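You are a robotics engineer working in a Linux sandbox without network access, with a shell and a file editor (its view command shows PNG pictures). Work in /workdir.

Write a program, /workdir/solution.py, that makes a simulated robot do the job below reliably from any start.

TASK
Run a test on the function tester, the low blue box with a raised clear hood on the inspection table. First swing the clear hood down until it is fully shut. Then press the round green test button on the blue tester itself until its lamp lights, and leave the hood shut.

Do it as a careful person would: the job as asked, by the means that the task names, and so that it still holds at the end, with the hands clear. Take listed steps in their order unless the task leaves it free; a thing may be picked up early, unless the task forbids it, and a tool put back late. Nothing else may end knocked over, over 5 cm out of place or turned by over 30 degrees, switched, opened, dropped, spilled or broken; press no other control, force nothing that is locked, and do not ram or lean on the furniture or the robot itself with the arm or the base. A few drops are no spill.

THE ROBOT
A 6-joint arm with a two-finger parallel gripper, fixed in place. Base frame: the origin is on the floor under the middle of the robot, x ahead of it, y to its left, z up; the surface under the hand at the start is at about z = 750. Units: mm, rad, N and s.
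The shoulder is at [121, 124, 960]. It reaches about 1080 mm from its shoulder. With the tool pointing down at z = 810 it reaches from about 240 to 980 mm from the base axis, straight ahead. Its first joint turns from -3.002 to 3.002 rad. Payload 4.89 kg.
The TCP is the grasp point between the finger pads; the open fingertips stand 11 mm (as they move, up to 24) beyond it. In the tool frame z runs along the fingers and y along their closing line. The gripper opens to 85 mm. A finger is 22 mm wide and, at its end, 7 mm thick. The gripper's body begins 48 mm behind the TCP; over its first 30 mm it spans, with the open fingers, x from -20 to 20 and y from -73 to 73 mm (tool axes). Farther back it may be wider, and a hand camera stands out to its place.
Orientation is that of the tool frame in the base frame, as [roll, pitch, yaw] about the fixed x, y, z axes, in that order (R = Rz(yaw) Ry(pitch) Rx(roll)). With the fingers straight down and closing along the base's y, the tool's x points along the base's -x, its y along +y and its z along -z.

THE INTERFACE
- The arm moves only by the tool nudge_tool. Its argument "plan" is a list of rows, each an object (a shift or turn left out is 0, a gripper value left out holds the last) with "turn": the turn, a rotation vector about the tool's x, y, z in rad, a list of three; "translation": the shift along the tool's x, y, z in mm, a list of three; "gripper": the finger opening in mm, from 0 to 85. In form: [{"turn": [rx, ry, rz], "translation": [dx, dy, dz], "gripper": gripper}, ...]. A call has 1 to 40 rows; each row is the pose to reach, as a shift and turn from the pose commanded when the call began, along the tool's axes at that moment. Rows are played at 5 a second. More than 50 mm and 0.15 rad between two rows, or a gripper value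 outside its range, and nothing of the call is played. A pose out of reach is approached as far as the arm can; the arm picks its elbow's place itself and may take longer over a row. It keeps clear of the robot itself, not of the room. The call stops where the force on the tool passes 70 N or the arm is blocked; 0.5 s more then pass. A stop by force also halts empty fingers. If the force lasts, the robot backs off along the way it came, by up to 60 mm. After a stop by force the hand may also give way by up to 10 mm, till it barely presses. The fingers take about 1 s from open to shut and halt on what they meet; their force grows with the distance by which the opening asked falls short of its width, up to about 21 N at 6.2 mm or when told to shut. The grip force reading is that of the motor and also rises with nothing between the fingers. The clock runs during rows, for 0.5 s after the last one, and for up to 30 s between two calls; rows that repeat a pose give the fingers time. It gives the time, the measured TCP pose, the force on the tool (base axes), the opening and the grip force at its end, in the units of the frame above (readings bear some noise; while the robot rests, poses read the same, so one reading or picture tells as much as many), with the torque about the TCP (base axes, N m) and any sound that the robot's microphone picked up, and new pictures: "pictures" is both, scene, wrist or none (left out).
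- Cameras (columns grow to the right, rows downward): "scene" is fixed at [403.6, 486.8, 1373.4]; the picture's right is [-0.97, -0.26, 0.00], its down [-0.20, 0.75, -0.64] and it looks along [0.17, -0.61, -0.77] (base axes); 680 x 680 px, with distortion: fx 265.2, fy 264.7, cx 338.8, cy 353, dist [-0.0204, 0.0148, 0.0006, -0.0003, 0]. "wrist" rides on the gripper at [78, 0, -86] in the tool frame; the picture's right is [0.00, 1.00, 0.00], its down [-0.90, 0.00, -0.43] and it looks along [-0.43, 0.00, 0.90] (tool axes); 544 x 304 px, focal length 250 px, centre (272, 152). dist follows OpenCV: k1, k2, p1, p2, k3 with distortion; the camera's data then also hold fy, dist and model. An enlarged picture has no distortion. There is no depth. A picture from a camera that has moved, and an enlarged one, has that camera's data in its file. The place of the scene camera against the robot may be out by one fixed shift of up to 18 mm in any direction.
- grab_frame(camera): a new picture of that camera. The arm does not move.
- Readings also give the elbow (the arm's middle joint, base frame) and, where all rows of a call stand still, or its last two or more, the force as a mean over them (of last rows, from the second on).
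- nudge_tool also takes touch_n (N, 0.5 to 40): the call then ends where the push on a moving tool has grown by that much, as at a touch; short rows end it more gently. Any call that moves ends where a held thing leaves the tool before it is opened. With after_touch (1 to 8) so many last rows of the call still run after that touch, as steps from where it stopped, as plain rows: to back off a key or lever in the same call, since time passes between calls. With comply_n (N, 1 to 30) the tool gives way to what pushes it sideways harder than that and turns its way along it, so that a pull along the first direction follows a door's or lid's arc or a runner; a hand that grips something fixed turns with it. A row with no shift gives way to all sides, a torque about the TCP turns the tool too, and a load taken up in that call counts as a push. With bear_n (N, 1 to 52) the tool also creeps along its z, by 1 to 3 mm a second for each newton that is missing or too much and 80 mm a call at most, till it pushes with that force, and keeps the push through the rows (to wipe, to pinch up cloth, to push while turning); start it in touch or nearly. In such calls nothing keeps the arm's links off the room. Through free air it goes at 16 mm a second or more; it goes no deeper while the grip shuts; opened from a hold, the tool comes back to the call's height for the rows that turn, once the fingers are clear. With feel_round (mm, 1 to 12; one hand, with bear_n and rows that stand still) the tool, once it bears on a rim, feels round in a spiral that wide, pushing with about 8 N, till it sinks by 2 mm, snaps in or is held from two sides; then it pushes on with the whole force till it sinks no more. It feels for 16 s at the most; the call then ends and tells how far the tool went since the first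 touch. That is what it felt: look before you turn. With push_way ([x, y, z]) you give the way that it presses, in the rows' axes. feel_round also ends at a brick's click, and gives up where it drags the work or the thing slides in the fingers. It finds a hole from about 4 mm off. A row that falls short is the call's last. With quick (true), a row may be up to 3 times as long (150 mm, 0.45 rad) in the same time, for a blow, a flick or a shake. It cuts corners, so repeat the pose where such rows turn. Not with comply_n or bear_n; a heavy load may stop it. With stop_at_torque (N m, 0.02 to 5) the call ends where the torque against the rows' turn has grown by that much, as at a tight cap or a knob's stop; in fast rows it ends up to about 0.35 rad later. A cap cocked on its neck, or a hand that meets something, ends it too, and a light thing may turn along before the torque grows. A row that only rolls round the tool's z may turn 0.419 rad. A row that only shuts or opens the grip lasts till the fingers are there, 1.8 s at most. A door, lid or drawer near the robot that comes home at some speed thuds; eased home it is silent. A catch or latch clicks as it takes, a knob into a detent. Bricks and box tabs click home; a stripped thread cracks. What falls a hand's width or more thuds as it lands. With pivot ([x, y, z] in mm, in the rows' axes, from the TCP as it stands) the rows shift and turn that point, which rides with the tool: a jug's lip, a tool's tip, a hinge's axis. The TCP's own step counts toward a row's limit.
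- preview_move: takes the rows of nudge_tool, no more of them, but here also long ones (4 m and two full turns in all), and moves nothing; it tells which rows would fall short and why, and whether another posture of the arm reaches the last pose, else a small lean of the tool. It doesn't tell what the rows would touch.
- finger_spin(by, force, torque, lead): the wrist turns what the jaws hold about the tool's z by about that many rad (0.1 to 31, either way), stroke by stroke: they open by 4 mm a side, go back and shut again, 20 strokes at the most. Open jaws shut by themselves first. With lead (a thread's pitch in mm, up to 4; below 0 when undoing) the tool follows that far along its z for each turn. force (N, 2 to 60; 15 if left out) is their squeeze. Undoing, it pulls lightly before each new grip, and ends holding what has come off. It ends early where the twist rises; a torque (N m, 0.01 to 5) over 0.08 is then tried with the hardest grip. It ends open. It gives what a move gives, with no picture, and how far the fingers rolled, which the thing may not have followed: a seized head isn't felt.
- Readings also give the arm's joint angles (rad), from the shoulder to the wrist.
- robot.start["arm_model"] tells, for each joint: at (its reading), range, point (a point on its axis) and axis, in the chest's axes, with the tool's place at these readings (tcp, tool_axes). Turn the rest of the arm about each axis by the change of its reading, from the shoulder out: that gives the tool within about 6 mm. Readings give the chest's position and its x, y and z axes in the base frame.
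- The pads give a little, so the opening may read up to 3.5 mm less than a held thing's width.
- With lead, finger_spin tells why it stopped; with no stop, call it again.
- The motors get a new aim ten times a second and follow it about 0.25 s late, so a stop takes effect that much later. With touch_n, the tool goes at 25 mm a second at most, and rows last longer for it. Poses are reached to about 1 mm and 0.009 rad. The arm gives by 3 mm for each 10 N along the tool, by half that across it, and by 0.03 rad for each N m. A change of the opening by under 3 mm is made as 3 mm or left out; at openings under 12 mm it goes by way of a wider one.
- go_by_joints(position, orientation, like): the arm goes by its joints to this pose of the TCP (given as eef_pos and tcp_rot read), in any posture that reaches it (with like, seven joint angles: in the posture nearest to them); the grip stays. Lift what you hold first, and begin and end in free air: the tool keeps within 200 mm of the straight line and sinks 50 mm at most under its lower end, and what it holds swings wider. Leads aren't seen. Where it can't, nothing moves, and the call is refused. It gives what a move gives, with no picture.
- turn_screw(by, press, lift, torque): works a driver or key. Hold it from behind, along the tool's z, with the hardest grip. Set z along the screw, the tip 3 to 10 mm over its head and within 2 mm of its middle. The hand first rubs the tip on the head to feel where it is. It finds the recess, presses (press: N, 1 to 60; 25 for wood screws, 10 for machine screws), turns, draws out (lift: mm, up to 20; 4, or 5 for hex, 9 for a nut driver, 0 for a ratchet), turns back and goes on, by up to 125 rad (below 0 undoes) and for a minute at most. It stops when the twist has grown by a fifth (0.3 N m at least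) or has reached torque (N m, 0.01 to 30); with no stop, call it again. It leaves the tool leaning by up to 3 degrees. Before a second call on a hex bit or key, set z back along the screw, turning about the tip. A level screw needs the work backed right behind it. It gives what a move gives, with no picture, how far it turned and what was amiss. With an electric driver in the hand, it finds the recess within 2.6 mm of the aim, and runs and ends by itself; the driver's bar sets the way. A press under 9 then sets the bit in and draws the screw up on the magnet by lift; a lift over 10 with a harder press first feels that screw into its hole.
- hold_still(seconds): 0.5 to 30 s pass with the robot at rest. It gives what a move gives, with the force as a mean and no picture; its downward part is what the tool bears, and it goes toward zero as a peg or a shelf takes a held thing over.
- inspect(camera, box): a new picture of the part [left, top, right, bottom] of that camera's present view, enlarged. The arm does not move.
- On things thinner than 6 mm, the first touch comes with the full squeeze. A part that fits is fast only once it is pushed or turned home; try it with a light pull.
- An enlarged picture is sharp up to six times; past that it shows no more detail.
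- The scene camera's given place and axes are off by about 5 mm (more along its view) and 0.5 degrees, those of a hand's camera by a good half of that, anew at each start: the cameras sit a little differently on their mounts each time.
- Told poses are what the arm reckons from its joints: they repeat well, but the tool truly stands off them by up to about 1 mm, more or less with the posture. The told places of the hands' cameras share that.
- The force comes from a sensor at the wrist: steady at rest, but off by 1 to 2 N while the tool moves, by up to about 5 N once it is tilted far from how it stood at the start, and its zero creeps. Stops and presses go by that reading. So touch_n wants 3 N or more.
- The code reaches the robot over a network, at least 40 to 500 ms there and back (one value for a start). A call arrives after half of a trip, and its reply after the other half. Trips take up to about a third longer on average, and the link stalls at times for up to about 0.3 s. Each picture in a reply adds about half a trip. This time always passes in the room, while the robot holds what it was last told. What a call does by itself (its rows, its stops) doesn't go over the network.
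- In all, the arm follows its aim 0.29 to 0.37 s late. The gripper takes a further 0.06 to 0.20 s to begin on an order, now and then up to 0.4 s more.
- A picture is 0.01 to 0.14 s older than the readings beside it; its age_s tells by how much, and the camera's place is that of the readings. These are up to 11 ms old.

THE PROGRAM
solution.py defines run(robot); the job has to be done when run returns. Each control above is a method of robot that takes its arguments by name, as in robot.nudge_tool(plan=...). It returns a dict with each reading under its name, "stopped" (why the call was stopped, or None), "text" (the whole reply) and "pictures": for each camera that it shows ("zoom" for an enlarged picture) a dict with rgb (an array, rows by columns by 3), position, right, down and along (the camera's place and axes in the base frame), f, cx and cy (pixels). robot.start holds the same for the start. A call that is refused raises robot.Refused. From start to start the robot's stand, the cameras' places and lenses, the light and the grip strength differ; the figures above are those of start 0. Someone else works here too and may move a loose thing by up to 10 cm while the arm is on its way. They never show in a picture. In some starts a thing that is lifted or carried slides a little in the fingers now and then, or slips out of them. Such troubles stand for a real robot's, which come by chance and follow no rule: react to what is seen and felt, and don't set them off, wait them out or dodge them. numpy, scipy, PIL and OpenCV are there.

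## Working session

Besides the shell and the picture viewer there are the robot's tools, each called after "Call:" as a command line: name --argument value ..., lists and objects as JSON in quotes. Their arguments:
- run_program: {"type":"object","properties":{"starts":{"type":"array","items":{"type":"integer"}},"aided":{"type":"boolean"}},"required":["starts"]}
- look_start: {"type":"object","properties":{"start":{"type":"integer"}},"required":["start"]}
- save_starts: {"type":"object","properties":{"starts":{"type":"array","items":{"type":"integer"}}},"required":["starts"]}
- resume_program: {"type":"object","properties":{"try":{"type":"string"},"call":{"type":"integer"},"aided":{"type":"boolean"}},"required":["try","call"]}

Start 0 reads:
time_s: 0.0
eef_pos: [552.6, -92.1, 1119.6]
tcp_rot: [-3.14, 0.0, -3.14]
force: [0.0, 0.0, 0.0]
wrist_torque: [0.0, 0.0, 0.0]
grip_width: 85.1
grip_force: 0.1
joint angles: [-0.456, -0.021, 0.0, 1.651, 1.632, 1.571, -0.456]
elbow: [54.9, 10.0, 1385.0]
chest position: [-0.0, 0.0, 960.0]
chest axes: [[1.0, 0.0004, 0.0], [-0.0004, 1.0, 0.0], [0.0, 0.0, 1.0]]
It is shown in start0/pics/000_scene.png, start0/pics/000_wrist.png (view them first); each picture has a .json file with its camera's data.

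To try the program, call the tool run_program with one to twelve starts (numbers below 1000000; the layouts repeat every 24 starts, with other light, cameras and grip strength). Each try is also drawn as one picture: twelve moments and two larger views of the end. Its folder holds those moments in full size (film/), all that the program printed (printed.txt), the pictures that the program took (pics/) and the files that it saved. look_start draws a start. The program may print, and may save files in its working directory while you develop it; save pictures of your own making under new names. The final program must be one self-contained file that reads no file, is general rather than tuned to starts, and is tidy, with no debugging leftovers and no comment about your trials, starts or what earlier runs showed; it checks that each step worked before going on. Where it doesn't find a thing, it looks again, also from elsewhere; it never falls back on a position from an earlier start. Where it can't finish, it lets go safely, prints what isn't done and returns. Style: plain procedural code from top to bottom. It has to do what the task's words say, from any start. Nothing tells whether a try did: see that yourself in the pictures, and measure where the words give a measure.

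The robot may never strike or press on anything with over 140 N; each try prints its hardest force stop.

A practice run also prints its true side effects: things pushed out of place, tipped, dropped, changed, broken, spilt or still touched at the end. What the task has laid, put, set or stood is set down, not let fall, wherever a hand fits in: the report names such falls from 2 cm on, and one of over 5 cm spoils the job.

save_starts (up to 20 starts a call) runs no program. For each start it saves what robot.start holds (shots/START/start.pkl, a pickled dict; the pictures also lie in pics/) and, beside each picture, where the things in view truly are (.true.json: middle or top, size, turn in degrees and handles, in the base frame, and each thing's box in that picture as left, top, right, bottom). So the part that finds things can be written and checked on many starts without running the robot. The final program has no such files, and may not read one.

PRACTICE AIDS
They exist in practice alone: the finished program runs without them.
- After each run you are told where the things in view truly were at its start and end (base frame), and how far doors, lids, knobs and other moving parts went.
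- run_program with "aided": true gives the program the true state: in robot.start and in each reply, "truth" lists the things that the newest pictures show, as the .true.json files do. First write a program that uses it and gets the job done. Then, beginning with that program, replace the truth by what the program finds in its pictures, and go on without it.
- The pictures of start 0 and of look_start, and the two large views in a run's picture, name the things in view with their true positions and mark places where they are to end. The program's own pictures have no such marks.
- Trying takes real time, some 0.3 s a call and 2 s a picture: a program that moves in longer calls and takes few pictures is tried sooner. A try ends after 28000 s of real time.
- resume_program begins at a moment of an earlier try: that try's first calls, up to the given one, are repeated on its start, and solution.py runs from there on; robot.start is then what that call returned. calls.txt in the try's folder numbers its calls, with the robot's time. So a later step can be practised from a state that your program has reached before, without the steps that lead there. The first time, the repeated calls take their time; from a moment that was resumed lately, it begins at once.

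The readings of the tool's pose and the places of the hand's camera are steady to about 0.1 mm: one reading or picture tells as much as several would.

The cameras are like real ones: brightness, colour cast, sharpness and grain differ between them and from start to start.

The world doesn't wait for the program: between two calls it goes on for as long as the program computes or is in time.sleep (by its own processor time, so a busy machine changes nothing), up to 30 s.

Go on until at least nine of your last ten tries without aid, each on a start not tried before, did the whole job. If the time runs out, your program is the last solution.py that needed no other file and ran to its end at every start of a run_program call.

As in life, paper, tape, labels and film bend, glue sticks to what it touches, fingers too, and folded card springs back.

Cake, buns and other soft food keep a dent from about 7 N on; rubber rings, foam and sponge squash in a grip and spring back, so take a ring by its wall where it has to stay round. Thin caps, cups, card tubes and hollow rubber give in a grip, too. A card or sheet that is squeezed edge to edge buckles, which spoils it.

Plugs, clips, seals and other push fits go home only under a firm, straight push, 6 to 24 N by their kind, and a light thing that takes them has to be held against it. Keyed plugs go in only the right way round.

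```bash
cd /workdir && ls -laR . | head -50 && cat start0/pics/*.json
```

```text
.:
total 16
drwxr-xr-x  4 agent agent 4096 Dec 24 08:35 .
drwxr-xr-x 22 root  root  4096 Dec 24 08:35 ..
drwxr-xr-x  2 agent agent 4096 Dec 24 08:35 pics
drwxr-xr-x  3 agent agent 4096 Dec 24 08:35 start0

./pics:
total 8
drwxr-xr-x 2 agent agent 4096 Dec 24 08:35 .
drwxr-xr-x 4 agent agent 4096 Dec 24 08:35 ..

./start0:
total 12
drwxr-xr-x 3 agent agent 4096 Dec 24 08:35 .
drwxr-xr-x 4 agent agent 4096 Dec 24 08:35 ..
drwxr-xr-x 2 agent agent 4096 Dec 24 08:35 pics

./start0/pics:
total 908
drwxr-xr-x 2 agent agent   4096 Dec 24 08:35 .
drwxr-xr-x 3 agent agent   4096 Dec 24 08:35 ..
-rw-r--r-- 1 agent agent    276 Jan  1  1970 000_scene.json
-rw-r--r-- 1 agent agent 686502 Jan  1  1970 000_scene.png
-rw-r--r-- 1 agent agent    195 Jan  1  1970 000_wrist.json
-rw-r--r-- 1 agent agent 221597 Jan  1  1970 000_wrist.png
{"position": [403.6, 486.8, 1373.4], "right": [-0.9654, -0.2609, 0.0], "down": [-0.2015, 0.7456, -0.6352], "along": [0.1657, -0.6132, -0.7723], "f": 265.2, "cx": 338.8, "cy": 353.0, "fy": 264.7, "dist": [-0.0204, 0.0148, 0.0006, -0.0003, 0], "model": "radial", "age_s": 0.108}{"position": [476.1, -91.5, 1206.0], "right": [-0.0008, 1.0, -0.0019], "down": [0.9016, 0.0015, 0.4326], "along": [0.4326, -0.0013, -0.9016], "f": 249.7, "cx": 272.0, "cy": 152.0, "age_s": 0.026}
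```

View /workdir/start0/pics/000_scene.png

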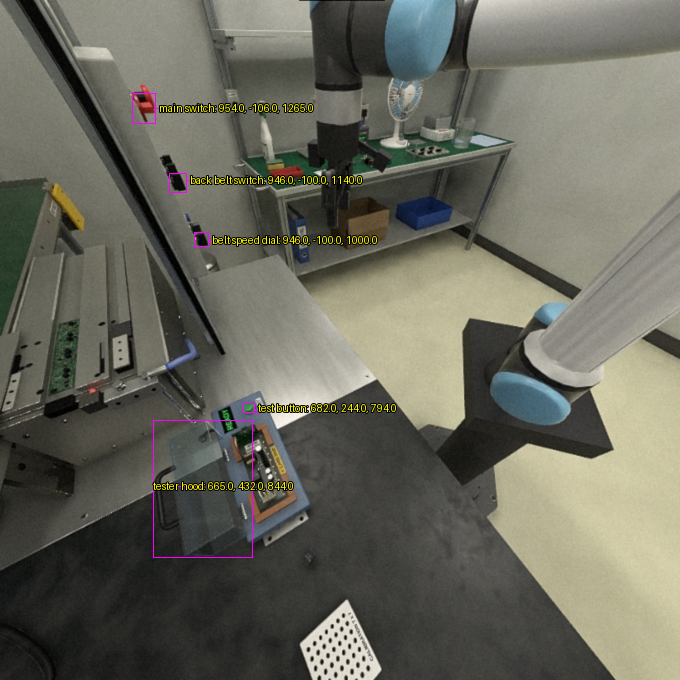

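View /workdir/start0/pics/000_wrist.png

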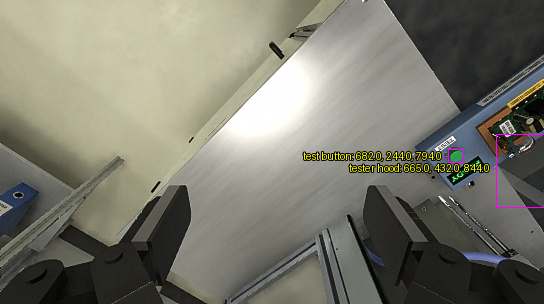

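Call:
save_starts --starts '[0,1,2,3,4,5,6,7,8,9,10,11]'

```text
shots/0: start.pkl, pics/000_scene.true.json, pics/000_wrist.true.json
shots/1: start.pkl, pics/000_scene.true.json, pics/000_wrist.true.json
shots/2: start.pkl, pics/000_scene.true.json, pics/000_wrist.true.json
shots/3: start.pkl, pics/000_scene.true.json, pics/000_wrist.true.json
shots/4: start.pkl, pics/000_scene.true.json, pics/000_wrist.true.json
shots/5: start.pkl, pics/000_scene.true.json, pics/000_wrist.true.json
shots/6: start.pkl, pics/000_scene.true.json, pics/000_wrist.true.json
shots/7: start.pkl, pics/000_scene.true.json, pics/000_wrist.true.json
shots/8: start.pkl, pics/000_scene.true.json, pics/000_wrist.true.json
shots/9: start.pkl, pics/000_scene.true.json, pics/000_wrist.true.json
shots/10: start.pkl, pics/000_scene.true.json, pics/000_wrist.true.json
shots/11: start.pkl, pics/000_scene.true.json, pics/000_wrist.true.json
```

```bash
cd /workdir && ls -R shots | head -40; ls pics; nproc; python3 -c "import cv2,scipy,numpy;print(cv2.__version__,scipy.__version__,numpy.__version__)"; python3 --version; pip list 2>/dev/null
```

```text
shots:
0
1
10
11
2
3
4
5
6
7
8
9

shots/0:
pics
start.pkl

shots/0/pics:
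000_scene.json
000_scene.png
000_scene.true.json
000_wrist.json
000_wrist.png
000_wrist.true.json

shots/1:
pics
start.pkl

shots/1/pics:
000_scene.json
000_scene.png
000_scene.true.json
000_wrist.json
000_wrist.png
000_wrist.true.json

shots/10:
pics
2
4.12.0 1.16.1 2.3.5
Python 3.13.15
```

```bash
cd /workdir && cat shots/0/pics/000_scene.true.json; echo; python3 -c "
import pickle,json
for s in range(12):
    d=pickle.load(open(f'shots/{s}/start.pkl','rb'))
    if s==0:
        for k,v in d.items():
            if k!='pictures': print(k,v)
        print({k:(v if k!='rgb' else v.shape) for k,v in d['pictures']['scene'].items()})
    print(s,d['eef_pos'],d['tcp_rot'],d['pictures']['scene']['position'],d['pictures']['scene']['along'],d['pictures']['scene']['f'],d['pictures']['scene']['rgb'].shape,d['pictures']['wrist']['f'])
    t=json.load(open(f'shots/{s}/pics/000_scene.true.json'))
    for x in (t if isinstance(t,list) else t.values()):
        if 'test' in str(x): print('   ',x)
"
```

```text
{"time_s": 0.0, "things": [{"name": "tester hood", "centre": [665.0, 432.0, 844.0], "handles": [[703.0, 470.0, 872.0]], "moves": "turns", "axis": [-0.71, 0.71, 0.0], "pivot": [631.0, 398.0, 791.0], "now": 92.0, "shut_open": [0.0, 92.0], "box": [153, 420, 252, 557]}, {"name": "test button", "centre": [682.0, 244.0, 794.0], "handles": [[682.0, 244.0, 798.0]], "moves": "slides", "axis": [0.0, 0.0, -1.0], "now": -0.0, "shut_open": [0.0, 3.0], "box": [243, 403, 254, 412]}, {"name": "back belt switch", "centre": [946.0, -100.0, 1140.0], "handles": [[943.0, -104.0, 1140.0]], "moves": "turns", "axis": [0.71, 0.71, 0.0], "pivot": [956.0, -90.0, 1140.0], "now": 0.0, "shut_open": [-50.0, 50.0], "box": [169, 173, 186, 192]}, {"name": "belt speed dial", "centre": [946.0, -100.0, 1000.0], "handles":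 [[943.0, -104.0, 1000.0]], "moves": "turns", "axis": [0.71, 0.71, 0.0], "pivot": [956.0, -90.0, 1000.0], "now": 0.0, "shut_open": [-90.0, 90.0], "box": [194, 232, 208, 246]}, {"name": "main switch", "centre": [954.0, -106.0, 1265.0], "handles": [[950.0, -111.0, 1265.0]], "moves": "turns", "axis": [0.71, 0.71, 0.0], "pivot": [963.0, -97.0, 1265.0], "now": 90.0, "shut_open": [0.0, 90.0], "box": [132, 93, 155, 123]}]}
stopped None
text time_s: 0.0
eef_pos: [552.6, -92.1, 1119.6]
tcp_rot: [-3.14, 0.0, -3.14]
force: [0.0, 0.0, 0.0]
wrist_torque: [0.0, 0.0, 0.0]
grip_width: 85.1
grip_force: 0.1
joint angles: [-0.456, -0.021, 0.0, 1.651, 1.632, 1.571, -0.456]
elbow: [54.9, 10.0, 1385.0]
chest position: [-0.0, 0.0, 960.0]
chest axes: [[1.0, 0.0004, 0.0], [-0.0004, 1.0, 0.0], [0.0, 0.0, 1.0]]
time_s 0.0
eef_pos [552.6, -92.1, 1119.6]
tcp_rot [-3.14, 0.0, -3.14]
force [0.0, 0.0, 0.0]
wrist_torque [0.0, 0.0, 0.0]
grip_width 85.1
grip_force 0.1
joint angles [-0.456, -0.021, 0.0, 1.651, 1.632, 1.571, -0.456]
elbow [54.9, 10.0, 1385.0]
chest position [-0.0, 0.0, 960.0]
chest axes [[1.0, 0.0004, 0.0], [-0.0004, 1.0, 0.0], [0.0, 0.0, 1.0]]
arm_model {'at': [-0.45553, -0.02007, 0.0, 1.65021, 1.63136, 1.57167, -0.45623], 'range': [[-2.96706, 2.96706], [-1.65806, 1.95477], [0.0, 0.0], [0.03491, 2.86234], [-1.15192, 4.76475], [-2.96706, 2.96706], [-3.05433, 3.05433]], 'point': [[60.0, 0.0, 0.0], [120.7, 123.9, 0.0], [120.7, 123.9, 0.0], [55.4, 10.0, 424.9], [406.8, -162.1, 401.7], [462.7, -48.0, 401.7], [552.6, -92.1, 301.8]], 'axis': [[0.0, 0.0, 1.0], [0.4399, 0.8981, 0.0], [0.0, 0.0, 0.0], [0.4399, 0.8981, 0.0], [-0.4399, -0.8981, 0.0], [-0.8981, 0.4399, -0.0012], [0.0007, -0.0013, -1.0]], 'slides': [False, False, False, False, False, False, False], 'tcp': [552.7, -92.3, 159.7], 'tool_axes':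 [[-1.0, -0.0007, -0.0007], [-0.0007, 1.0, -0.0013], [0.0007, -0.0013, -1.0]]}
{'position': array([ 403.6,  486.8, 1373.4]), 'right': array([-0.9654, -0.2609,  0.    ]), 'down': array([-0.2015,  0.7456, -0.6352]), 'along': array([ 0.1657, -0.6132, -0.7723]), 'f': 265.2, 'cx': 338.8, 'cy': 353.0, 'fy': 264.7, 'dist': array([-0.0204,  0.0148,  0.0006, -0.0003,  0.    ]), 'model': 'radial', 'age_s': 0.108, 'rgb': (680, 680, 3)}
0 [552.6, -92.1, 1119.6] [-3.14, 0.0, -3.14] [ 403.6  486.8 1373.4] [ 0.1657 -0.6132 -0.7723] 265.2 (680, 680, 3) 249.7
    [{'name': 'tester hood', 'centre': [665.0, 432.0, 844.0], 'handles': [[703.0, 470.0, 872.0]], 'moves': 'turns', 'axis': [-0.71, 0.71, 0.0], 'pivot': [631.0, 398.0, 791.0], 'now': 92.0, 'shut_open': [0.0, 92.0], 'box': [153, 420, 252, 557]}, {'name': 'test button', 'centre': [682.0, 244.0, 794.0], 'handles': [[682.0, 244.0, 798.0]], 'moves': 'slides', 'axis': [0.0, 0.0, -1.0], 'now': -0.0, 'shut_open': [0.0, 3.0], 'box': [243, 403, 254, 412]}, {'name': 'back belt switch', 'centre': [946.0, -100.0, 1140.0], 'handles': [[943.0, -104.0, 1140.0]], 'moves': 'turns', 'axis': [0.71, 0.71, 0.0], 'pivot': [956.0, -90.0, 1140.0], 'now': 0.0, 'shut_open': [-50.0, 50.0], 'box': [169, 173, 186, 192]}, {'name': 'belt speed dial', 'centre': [946.0, -100.0, 1000.0], 'handles': [[943.0, -104.0, 1000.0]], 'moves': 'turns', 'axis': [0.71, 0.71, 0.0], 'pivot': [956.0, -90.0, 1000.0], 'now': 0.0, 'shut_open': [-90.0, 90.0], 'box': [194, 232, 208, 246]}, {'name': 'main switch', 'centre': [954.0, -106.0, 1265.0], 'handles': [[950.0, -111.0, 1265.0]], 'moves': 'turns', 'axis': [0.71, 0.71, 0.0], 'pivot': [963.0, -97.0, 1265.0], 'now': 90.0, 'shut_open': [0.0, 90.0], 'box': [132, 93, 155, 123]}]
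1 [294.1, 403.7, 1074.2] [3.141, -0.002, -3.14] [  53.2 -482.1 1378.4] [ 0.1496  0.8296 -0.5379] 368.7 (680, 680, 3) 249.7
    [{'name': 'tester hood', 'centre': [665.0, 503.0, 844.0], 'handles': [[703.0, 541.0, 872.0]], 'moves': 'turns', 'axis': [-0.71, 0.71, 0.0], 'pivot': [631.0, 469.0, 791.0], 'now': 92.0, 'shut_open': [0.0, 92.0], 'box': [428, 291, 501, 340]}, {'name': 'test button', 'centre': [682.0, 315.0, 794.0], 'handles': [[682.0, 315.0, 798.0]], 'moves': 'slides', 'axis': [0.0, 0.0, -1.0], 'now': -0.0, 'shut_open': [0.0, 3.0], 'box': [492, 353, 500, 359]}, {'name': 'plug-in relay', 'centre': [452.0, 545.0, 759.0], 'size': [16.0, 21.0, 19.0], 'yaw': -25.0, 'tilt': 0, 'foot_top_z': [750.0, 769.0], 'box': [394, 330, 400, 339]}, {'name': 'calibration plate', 'centre': [367.0, 644.0, 757.0], 'size': [90.0, 90.0, 15.0], 'yaw': -41.0, 'tilt': 0, 'foot_top_z': [750.0, 765.0], 'box': [348, 314, 382, 334]}, {'name': 'plug-in relay', 'centre': [593.0, 452.0, 803.0], 'size': [16.0, 21.0, 19.0], 'yaw': 45.0, 'tilt': 0, 'foot_top_z': [794.0, 813.0], 'box': [445, 329, 453, 336]}, {'name': 'power board', 'centre': [599.0, 432.0, 813.0], 'size': [50.0, 150.0, 55.0], 'yaw': 45.0, 'tilt': 0, 'foot_top_z': [786.0, 841.0], 'box': [427, 325, 481, 351]}]
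2 [530.2, 182.5, 1109.3] [-3.141, 0.0, -3.142] [ 224.1 -631.4 1540. ] [ 0.1898  0.864  -0.4664] 286.7 (680, 680, 3) 249.7
    [{'name': 'tester hood', 'centre': [700.0, 467.0, 844.0], 'handles': [[739.0, 506.0, 872.0]], 'moves': 'turns', 'axis': [-0.71, 0.71, 0.0], 'pivot': [667.0, 433.0, 791.0], 'now': 92.0, 'shut_open': [0.0, 92.0], 'box': [365, 351, 411, 386]}, {'name': 'test button', 'centre': [718.0, 279.0, 794.0], 'handles': [[718.0, 279.0, 798.0]], 'moves': 'slides', 'axis': [0.0, 0.0, -1.0], 'now': -0.0, 'shut_open': [0.0, 3.0]}, {'name': 'power board', 'centre': [634.0, 396.0, 813.0], 'size': [50.0, 150.0, 55.0], 'yaw': 45.0, 'tilt': 0, 'foot_top_z': [786.0, 841.0], 'box': [363, 377, 398, 395]}, {'name': 'plug-in relay', 'centre': [629.0, 416.0, 803.0], 'size': [16.0, 21.0, 19.0], 'yaw': 45.0, 'tilt': 0, 'foot_top_z': [794.0, 813.0]}]
3 [368.4, 432.4, 1160.9] [3.141, 0.0, 3.141] [ 220.8 -630.3 1381.2] [ 0.0368  0.9123 -0.4078] 298.6 (680, 680, 3) 249.7
    [{'name': 'tester hood', 'centre': [665.0, 432.0, 844.0], 'handles': [[703.0, 470.0, 872.0]], 'moves': 'turns', 'axis': [-0.71, 0.71, 0.0], 'pivot': [631.0, 398.0, 791.0], 'now': 92.0, 'shut_open': [0.0, 92.0], 'box': [411, 345, 469, 387]}, {'name': 'test button', 'centre': [682.0, 244.0, 794.0], 'handles': [[682.0, 244.0, 798.0]], 'moves': 'slides', 'axis': [0.0, 0.0, -1.0], 'now': -0.0, 'shut_open': [0.0, 3.0], 'box': [457, 397, 465, 402]}, {'name': 'plug-in relay', 'centre': [452.0, 474.0, 759.0], 'size': [16.0, 21.0, 19.0], 'yaw': -25.0, 'tilt': 0, 'foot_top_z': [750.0, 769.0], 'box': [382, 375, 387, 381]}, {'name': 'plug-in relay', 'centre': [593.0, 381.0, 803.0], 'size': [16.0, 21.0, 19.0], 'yaw': 45.0, 'tilt': 0, 'foot_top_z': [794.0, 813.0], 'box': [421, 375, 429, 381]}, {'name': 'calibration plate', 'centre':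 [367.0, 573.0, 757.0], 'size': [90.0, 90.0, 15.0], 'yaw': -41.0, 'tilt': 0, 'foot_top_z': [750.0, 765.0], 'box': [349, 361, 376, 376]}, {'name': 'power board', 'centre': [599.0, 361.0, 813.0], 'size': [50.0, 150.0, 55.0], 'yaw': 45.0, 'tilt': 0, 'foot_top_z': [786.0, 841.0], 'box': [408, 372, 450, 394]}]
4 [330.3, 295.0, 1096.0] [-3.142, 0.0, -3.141] [  64.2 -484.2 1386.7] [ 0.6606  0.7343 -0.1566] 357.0 (680, 680, 3) 249.7
    [{'name': 'tester hood', 'centre': [665.0, 502.0, 844.0], 'handles': [[704.0, 541.0, 872.0]], 'moves': 'turns', 'axis': [-0.71, 0.71, 0.0], 'pivot': [631.0, 469.0, 791.0], 'now': 92.0, 'shut_open': [0.0, 92.0], 'box': [239, 441, 304, 480]}, {'name': 'test button', 'centre': [682.0, 315.0, 794.0], 'handles': [[682.0, 315.0, 798.0]], 'moves': 'slides', 'axis': [0.0, 0.0, -1.0], 'now': -0.0, 'shut_open': [0.0, 3.0], 'box': [309, 489, 316, 496]}, {'name': 'plug-in relay', 'centre': [593.0, 451.0, 803.0], 'size': [16.0, 21.0, 19.0], 'yaw': 45.0, 'tilt': 0, 'foot_top_z': [794.0, 813.0], 'box': [260, 478, 267, 487]}, {'name': 'power board', 'centre': [599.0, 432.0, 813.0], 'size': [50.0, 150.0, 55.0], 'yaw': 45.0, 'tilt': 0, 'foot_top_z': [786.0, 841.0], 'box': [242, 471, 293, 493]}, {'name': 'plug-in relay', 'centre': [453.0, 544.0, 759.0], 'size': [16.0, 21.0, 19.0], 'yaw': -25.0, 'tilt': 0, 'foot_top_z': [750.0, 769.0], 'box': [205, 495, 211, 504]}]
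5 [552.3, -95.5, 1140.5] [-3.14, 0.002, -3.14] [  58.2 -480.4 1386.9] [ 0.3795  0.9139 -0.1442] 347.4 (680, 680, 3) 249.7
    [{'name': 'tester hood', 'centre': [700.0, 467.0, 844.0], 'handles': [[739.0, 506.0, 872.0]], 'moves': 'turns', 'axis': [-0.71, 0.71, 0.0], 'pivot': [667.0, 434.0, 791.0], 'now': 92.0, 'shut_open': [0.0, 92.0], 'box': [369, 440, 432, 486]}, {'name': 'test button', 'centre': [718.0, 280.0, 794.0], 'handles': [[718.0, 280.0, 798.0]], 'moves': 'slides', 'axis': [0.0, 0.0, -1.0], 'now': -0.0, 'shut_open': [0.0, 3.0], 'box': [436, 497, 445, 504]}, {'name': 'back belt switch', 'centre': [982.0, -64.0, 1140.0], 'handles': [[978.0, -68.0, 1140.0]], 'moves': 'turns', 'axis': [0.71, 0.71, 0.0], 'pivot': [991.0, -55.0, 1140.0], 'now': 0.0, 'shut_open': [-50.0, 50.0], 'box': [632, 403, 650, 420]}]
6 [542.7, -140.8, 1173.9] [-3.142, 0.002, -3.142] [  59.6 -633.7 1379.6] [ 0.4445  0.7555 -0.4813] 371.7 (680, 680, 3) 249.7
    [{'name': 'tester hood', 'centre': [665.0, 432.0, 844.0], 'handles': [[703.0, 470.0, 872.0]], 'moves': 'turns', 'axis': [-0.71, 0.71, 0.0], 'pivot': [631.0, 398.0, 791.0], 'now': 92.0, 'shut_open': [0.0, 92.0], 'box': [299, 302, 359, 341]}, {'name': 'test button', 'centre': [682.0, 244.0, 794.0], 'handles': [[682.0, 244.0, 798.0]], 'moves': 'slides', 'axis': [0.0, 0.0, -1.0], 'now': -0.0, 'shut_open': [0.0, 3.0], 'box': [359, 350, 366, 355]}, {'name': 'back belt switch', 'centre': [946.0, -100.0, 1140.0], 'handles': [[943.0, -104.0, 1140.0]], 'moves': 'turns', 'axis': [0.71, 0.71, 0.0], 'pivot': [956.0, -90.0, 1140.0], 'now': 0.0, 'shut_open': [-50.0, 50.0], 'box': [525, 255, 538, 270]}, {'name': 'main switch', 'centre': [954.0, -106.0, 1265.0], 'handles': [[950.0, -111.0, 1265.0]], 'moves': 'turns', 'axis': [0.71, 0.71, 0.0], 'pivot': [963.0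, -97.0, 1265.0], 'now': 90.0, 'shut_open': [0.0, 90.0], 'box': [539, 199, 563, 218]}, {'name': 'belt speed dial', 'centre': [946.0, -100.0, 1000.0], 'handles': [[943.0, -104.0, 1000.0]], 'moves': 'turns', 'axis': [0.71, 0.71, 0.0], 'pivot': [956.0, -90.0, 1000.0], 'now': 0.0, 'shut_open': [-90.0, 90.0], 'box': [513, 308, 525, 322]}]
7 [420.6, 370.5, 1167.3] [-3.141, 0.0, 3.142] [  55.4 -631.9 1379.5] [ 0.2488  0.8364 -0.4884] 323.7 (680, 680, 3) 249.7
    [{'name': 'tester hood', 'centre': [665.0, 502.0, 844.0], 'handles': [[704.0, 541.0, 872.0]], 'moves': 'turns', 'axis': [-0.71, 0.71, 0.0], 'pivot': [631.0, 469.0, 791.0], 'now': 92.0, 'shut_open': [0.0, 92.0], 'box': [372, 297, 425, 333]}, {'name': 'test button', 'centre': [682.0, 315.0, 794.0], 'handles': [[682.0, 315.0, 798.0]], 'moves': 'slides', 'axis': [0.0, 0.0, -1.0], 'now': -0.0, 'shut_open': [0.0, 3.0], 'box': [421, 341, 426, 345]}, {'name': 'plug-in relay', 'centre': [593.0, 451.0, 803.0], 'size': [16.0, 21.0, 19.0], 'yaw': 45.0, 'tilt': 0, 'foot_top_z': [794.0, 813.0]}, {'name': 'power board', 'centre': [599.0, 432.0, 813.0], 'size': [50.0, 150.0, 55.0], 'yaw': 45.0, 'tilt': 0, 'foot_top_z': [786.0, 841.0], 'box': [371, 324, 411, 340]}, {'name': 'plug-in relay', 'centre': [453.0, 544.0, 759.0], 'size': [16.0, 21.0, 19.0], 'yaw': -25.0, 'tilt': 0, 'foot_top_z': [750.0, 769.0], 'box': [346, 330, 350, 336]}]
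8 [181.1, 530.1, 1173.1] [3.141, 0.0, 3.142] [ 218.1 -632.  1538.3] [-0.0864  0.8362 -0.5416] 272.1 (680, 680, 3) 249.7
    [{'name': 'tester hood', 'centre': [700.0, 467.0, 844.0], 'handles': [[739.0, 506.0, 872.0]], 'moves': 'turns', 'axis': [-0.71, 0.71, 0.0], 'pivot': [667.0, 433.0, 791.0], 'now': 92.0, 'shut_open': [0.0, 92.0], 'box': [438, 337, 492, 377]}, {'name': 'test button', 'centre': [718.0, 279.0, 794.0], 'handles': [[718.0, 279.0, 798.0]], 'moves': 'slides', 'axis': [0.0, 0.0, -1.0], 'now': -0.0, 'shut_open': [0.0, 3.0], 'box': [476, 388, 482, 393]}]
9 [164.6, 493.5, 1135.1] [3.142, 0.0, 3.141] [ 398.8  640.2 1530.8] [-0.0565 -0.453  -0.8897] 291.2 (680, 680, 3) 249.7
    [{'name': 'tester hood', 'centre': [665.0, 432.0, 844.0], 'handles': [[704.0, 470.0, 872.0]], 'moves': 'turns', 'axis': [-0.71, 0.71, 0.0], 'pivot': [631.0, 398.0, 791.0], 'now': 92.0, 'shut_open': [0.0, 92.0], 'box': [172, 375, 265, 457]}, {'name': 'test button', 'centre': [682.0, 244.0, 794.0], 'handles': [[682.0, 244.0, 798.0]], 'moves': 'slides', 'axis': [0.0, 0.0, -1.0], 'now': -0.0, 'shut_open': [0.0, 3.0], 'box': [217, 356, 225, 363]}, {'name': 'calibration plate', 'centre': [368.0, 573.0, 757.0], 'size': [90.0, 90.0, 15.0], 'yaw': -41.0, 'tilt': 0, 'foot_top_z': [750.0, 765.0], 'box': [323, 444, 373, 498]}, {'name': 'power board', 'centre': [306.0, 705.0, 781.0], 'size': [50.0, 150.0, 55.0], 'yaw': -44.0, 'tilt': 0, 'foot_top_z': [754.0, 809.0], 'box': [355, 492, 414, 569]}]
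10 [521.1, 254.4, 1090.3] [3.14, 0.002, 3.142] [ 398.1 -628.7 1386.8] [-0.0915  0.9846 -0.1488] 270.4 (680, 680, 3) 249.7
    [{'name': 'tester hood', 'centre': [665.0, 502.0, 844.0], 'handles': [[704.0, 541.0, 872.0]], 'moves': 'turns', 'axis': [-0.71, 0.71, 0.0], 'pivot': [631.0, 469.0, 791.0], 'now': 92.0, 'shut_open': [0.0, 92.0], 'box': [402, 419, 454, 460]}, {'name': 'test button', 'centre': [682.0, 315.0, 794.0], 'handles': [[682.0, 315.0, 798.0]], 'moves': 'slides', 'axis': [0.0, 0.0, -1.0], 'now': -0.0, 'shut_open': [0.0, 3.0], 'box': [441, 471, 448, 477]}, {'name': 'power board', 'centre': [599.0, 432.0, 813.0], 'size': [50.0, 150.0, 55.0], 'yaw': 45.0, 'tilt': 0, 'foot_top_z': [786.0, 841.0], 'box': [397, 444, 435, 467]}, {'name': 'plug-in relay', 'centre': [593.0, 451.0, 803.0], 'size': [16.0, 21.0, 19.0], 'yaw': 45.0, 'tilt': 0, 'foot_top_z': [794.0, 813.0], 'box': [410, 448, 416, 454]}, {'name': 'plug-in relay', 'centre': [453.0, 544.0, 759.0], 'size': [16.0, 21.0, 19.0], 'yaw': -25.0, 'tilt': 0, 'foot_top_z': [750.0, 769.0], 'box': [375, 445, 380, 452]}]
11 [257.7, 460.0, 1152.9] [-3.142, 0.0, -3.141] [ 221.  -629.9 1382.3] [ 0.0441  0.9337 -0.3554] 286.7 (680, 680, 3) 249.7
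    [{'name': 'tester hood', 'centre': [700.0, 467.0, 844.0], 'handles': [[739.0, 506.0, 872.0]], 'moves': 'turns', 'axis': [-0.71, 0.71, 0.0], 'pivot': [667.0, 433.0, 791.0], 'now': 92.0, 'shut_open': [0.0, 92.0], 'box': [411, 361, 465, 400]}, {'name': 'test button', 'centre': [718.0, 279.0, 794.0], 'handles': [[718.0, 279.0, 798.0]], 'moves': 'slides', 'axis': [0.0, 0.0, -1.0], 'now': -0.0, 'shut_open': [0.0, 3.0], 'box': [455, 409, 461, 414]}, {'name': 'calibration plate', 'centre': [403.0, 608.0, 757.0], 'size': [90.0, 90.0, 15.0], 'yaw': -41.0, 'tilt': 0, 'foot_top_z': [750.0, 765.0], 'box': [351, 376, 377, 390]}]
```

```bash
cd /workdir && mkdir -p my && python3 -c "
from PIL import Image
for n,ss in enumerate([range(0,6),range(6,12)]):
    im=Image.new('RGB',(680*3,680*2))
    for i,s in enumerate(ss):
        im.paste(Image.open(f'shots/{s}/pics/000_scene.png'),(680*(i%3),680*(i//3)))
    im.save(f'my/scenes{n}.png')
im=Image.new('RGB',(544*3,304*4))
for s in range(12):
    im.paste(Image.open(f'shots/{s}/pics/000_wrist.png'),(544*(s%3),304*(s//3)))
im.save('my/wrists.png')
"
```

```text
(no output)
```

View /workdir/my/scenes0.png

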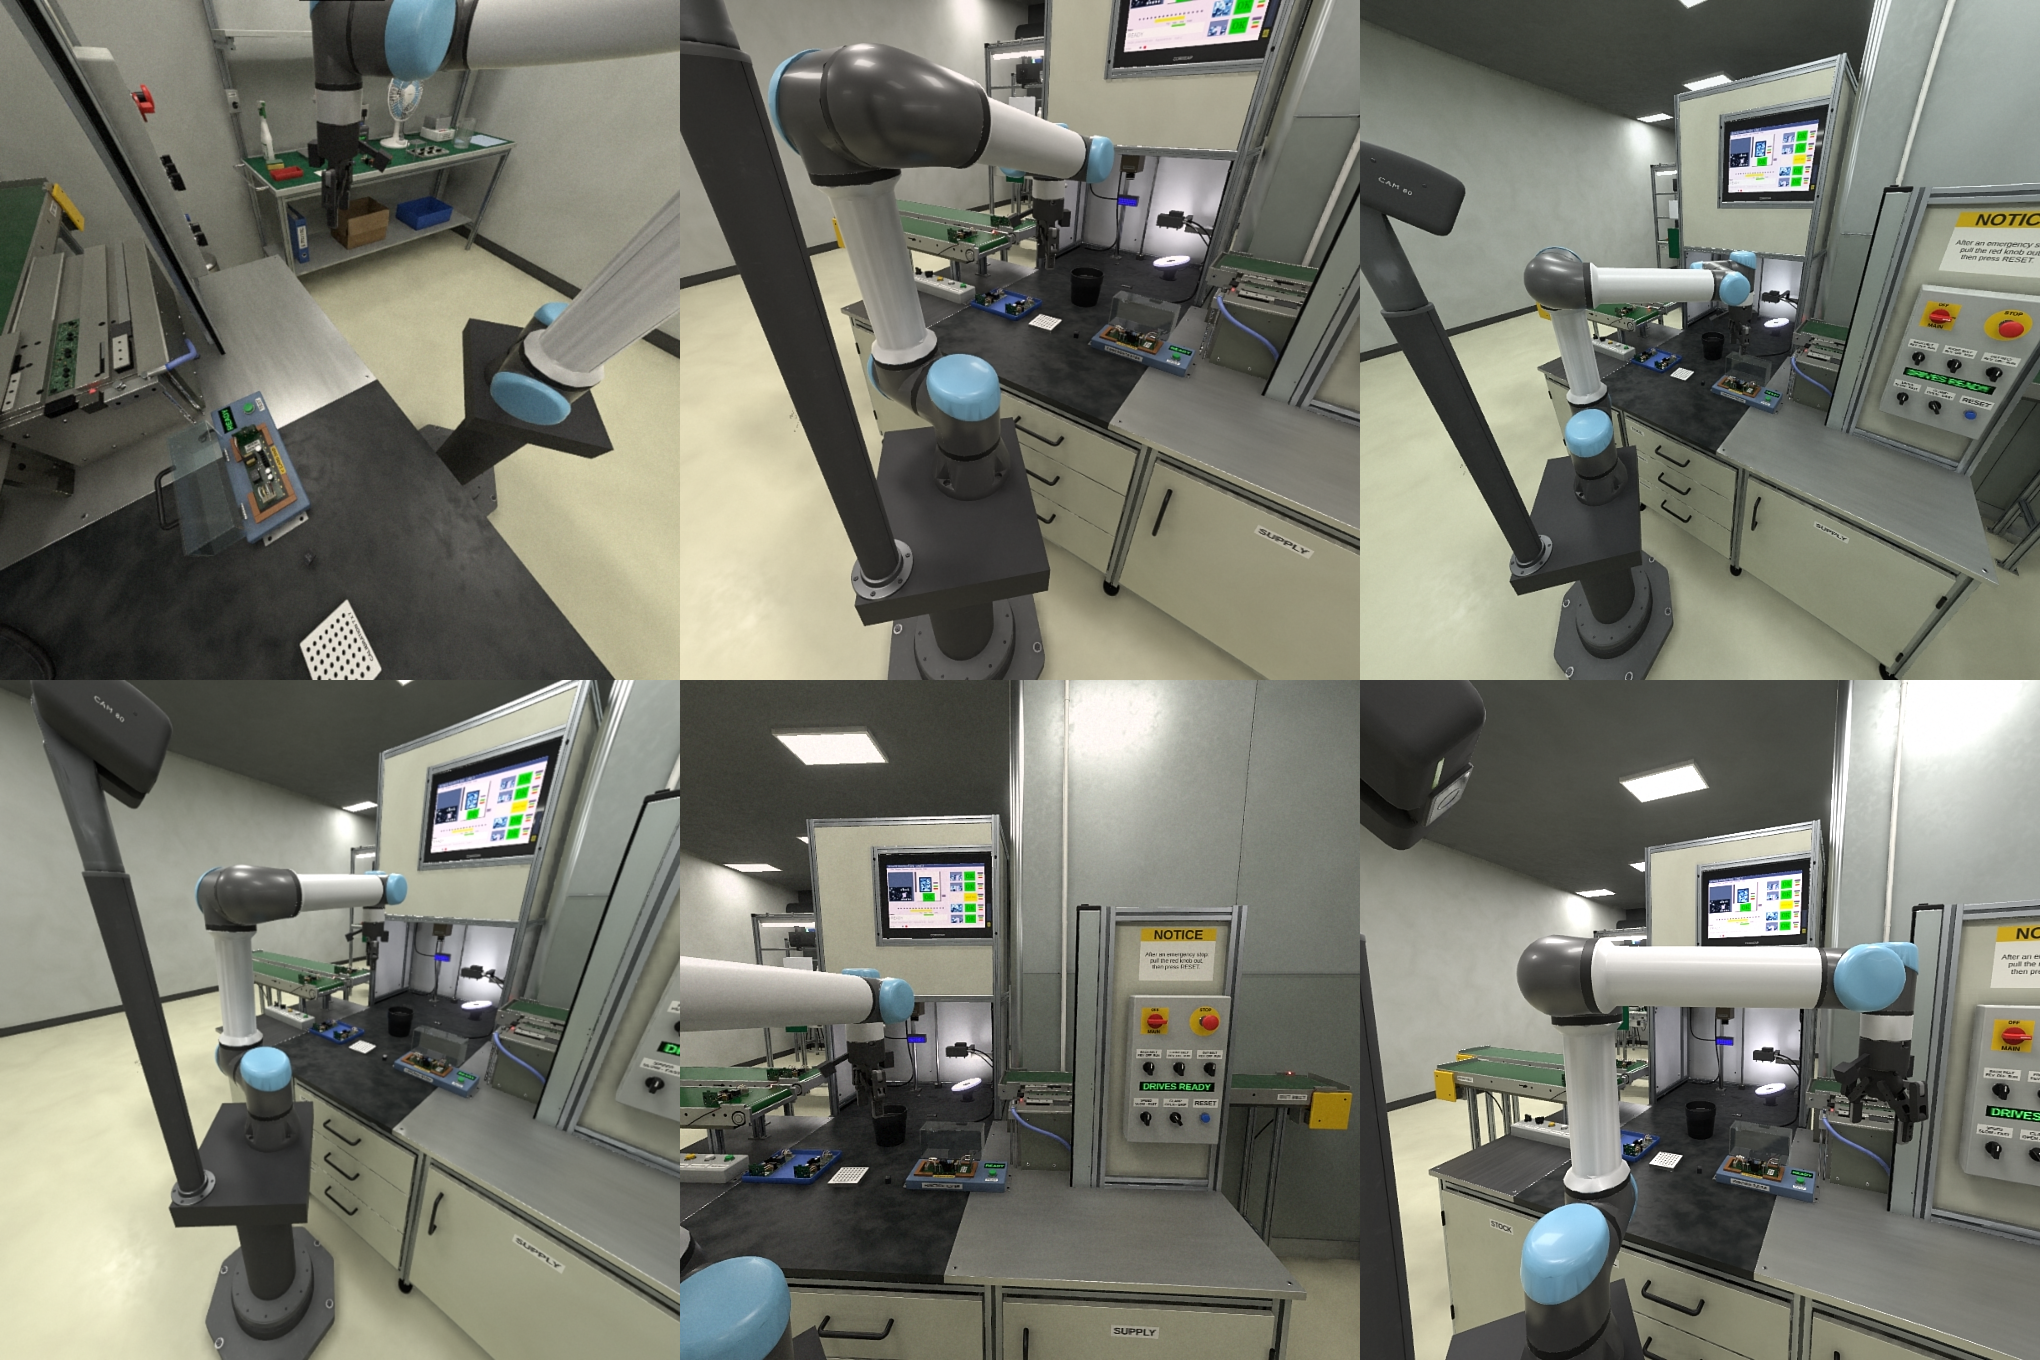

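View /workdir/my/scenes1.png

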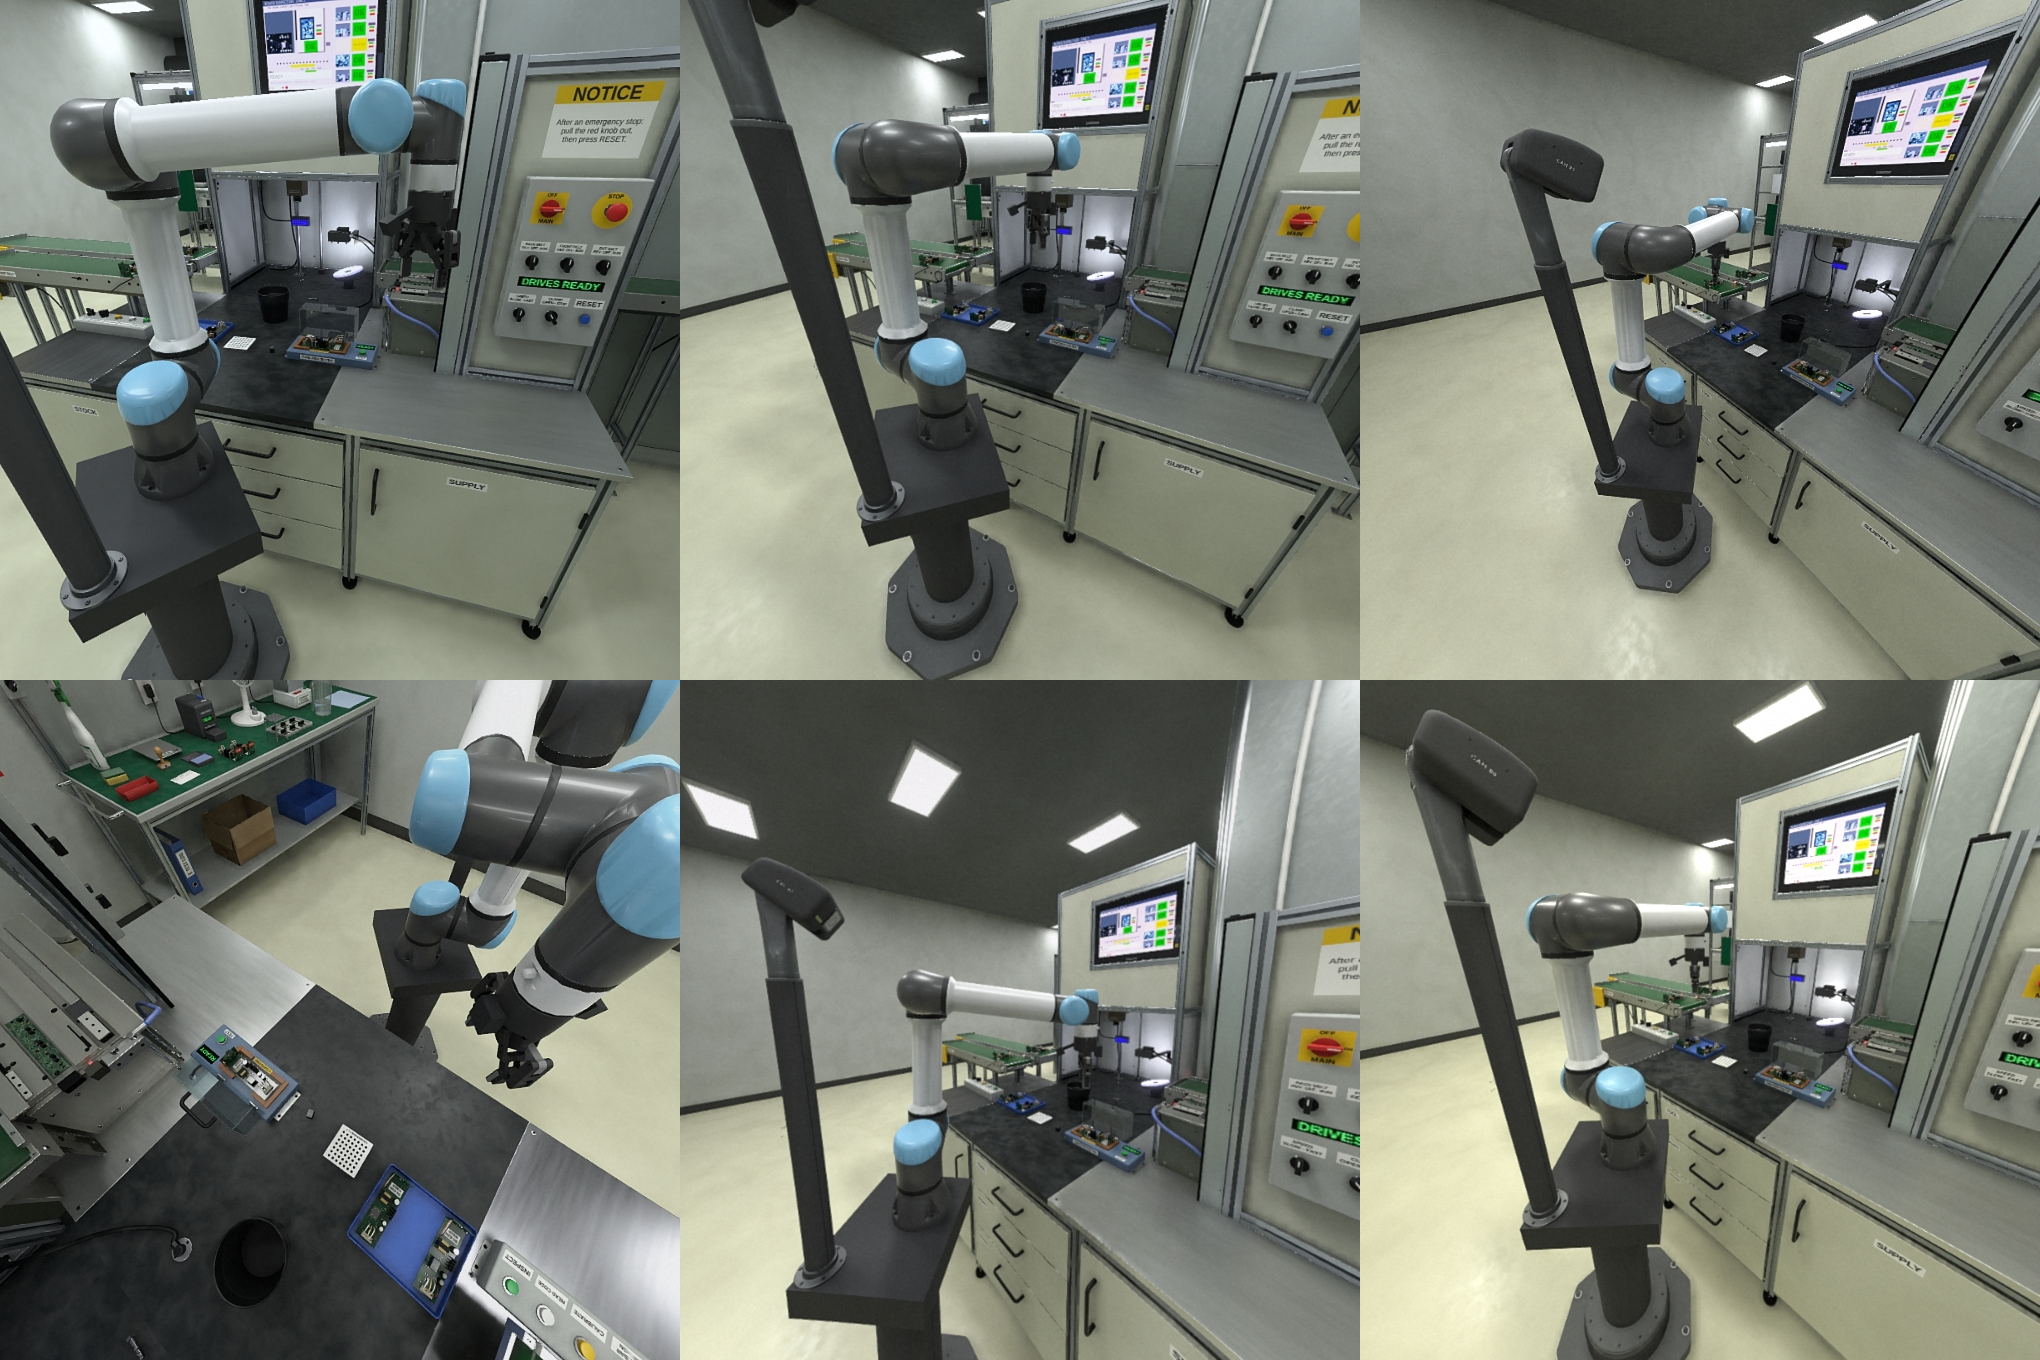

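View /workdir/my/wrists.png

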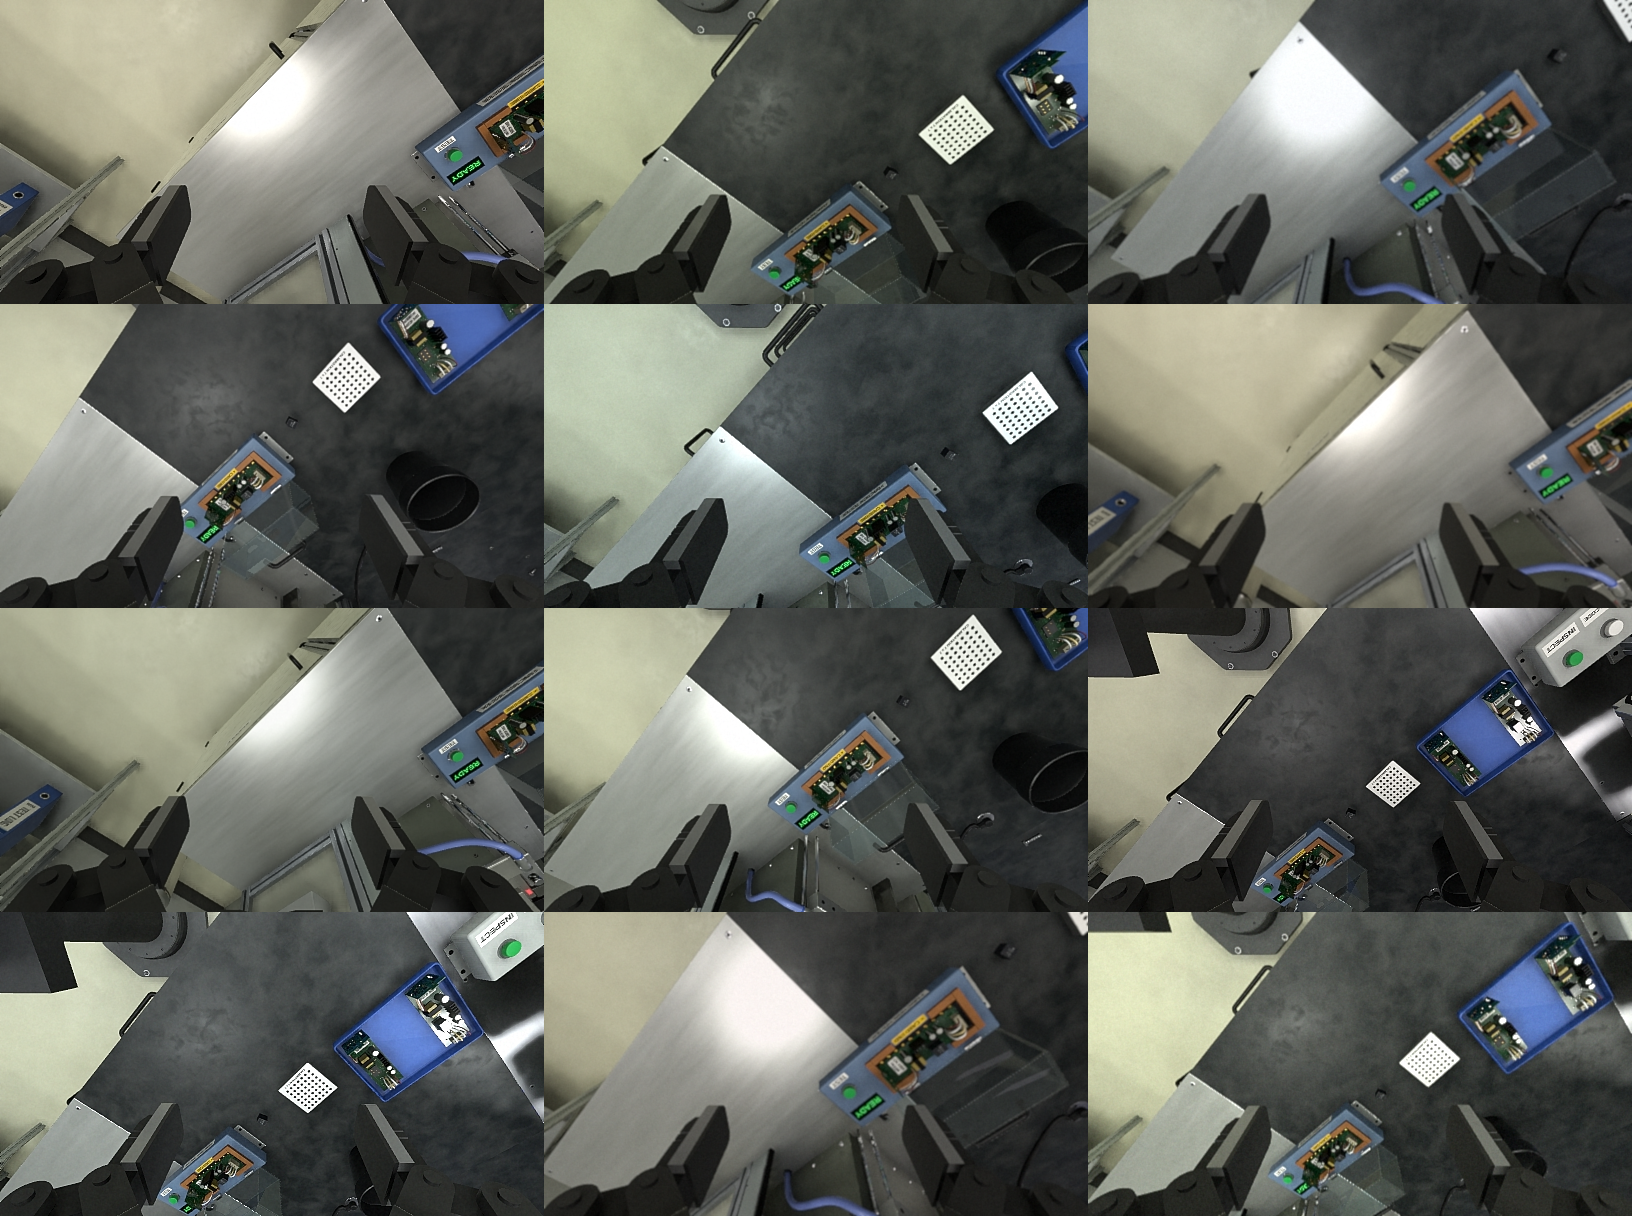

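```bash
cd /workdir && cat > solution.py <<'EOF'
import numpy as np, pickle
from scipy.spatial.transform import Rotation as Rot

def pose(r):
    return np.array(r["eef_pos"], float), Rot.from_euler("xyz", r["tcp_rot"]).as_matrix()

def move(robot, r, p, R, pictures=None, step=35, **kw):
    p0, R0 = pose(r)
    d = R0.T @ (p - p0); rv = Rot.from_matrix(R0.T @ R).as_rotvec()
    n = int(max(1, np.ceil(np.linalg.norm(d) / step), np.ceil(np.linalg.norm(rv) / 0.12)))
    plan = [{"translation": list(d * k / n), "turn": list(rv * k / n)} for k in range(1, n + 1)]
    plan += plan[-1:] * 2
    if pictures: kw["pictures"] = pictures
    r = robot.nudge_tool(plan=plan, **kw)
    print(r["text"], "\n want", p)
    return r

def down(x, tilt=0):
    z = np.array([0, 0, -1.0]); R = np.column_stack([x, np.cross(z, x), z])
    return R @ Rot.from_rotvec([0, tilt, 0]).as_matrix()

def run(robot):
    r = robot.start
    print(r["truth"])
    tr = r["truth"]
    things = tr if isinstance(tr, list) else tr["things"]
    T = {t["name"]: t for t in things}
    piv = np.array(T["tester hood"]["pivot"]); u = np.array(T["tester hood"]["axis"]); u /= np.linalg.norm(u)
    z = np.array([0, 0, 1.0]); w = np.cross(u, z)
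    out = []
    for (a, b, c), x, tilt in [((-30, -150, 250), -w, 0), ((-30, -120, 150), -w, 0), ((-30, 0, 180), -w, 0.3), ((-60, 0, 200), u, 0), ((-60, 60, 170), u, 0), ((0, 102, 170), u, 0), ((-145, -73, 120), u, 0)]:
        r = move(robot, r, piv + a * u + b * w + c * z, down(x, tilt), pictures="both")
        out.append(dict(r))
        q = robot.inspect(camera="wrist", box=[136, 20, 408, 220]); out.append(dict(q))
        print(q["text"], {k: v for k, v in q["pictures"]["zoom"].items() if k != "rgb"}, q["pictures"]["zoom"]["rgb"].shape)
    pickle.dump(out, open("views.pkl", "wb"))
EOF
```

```text
(no output)
```

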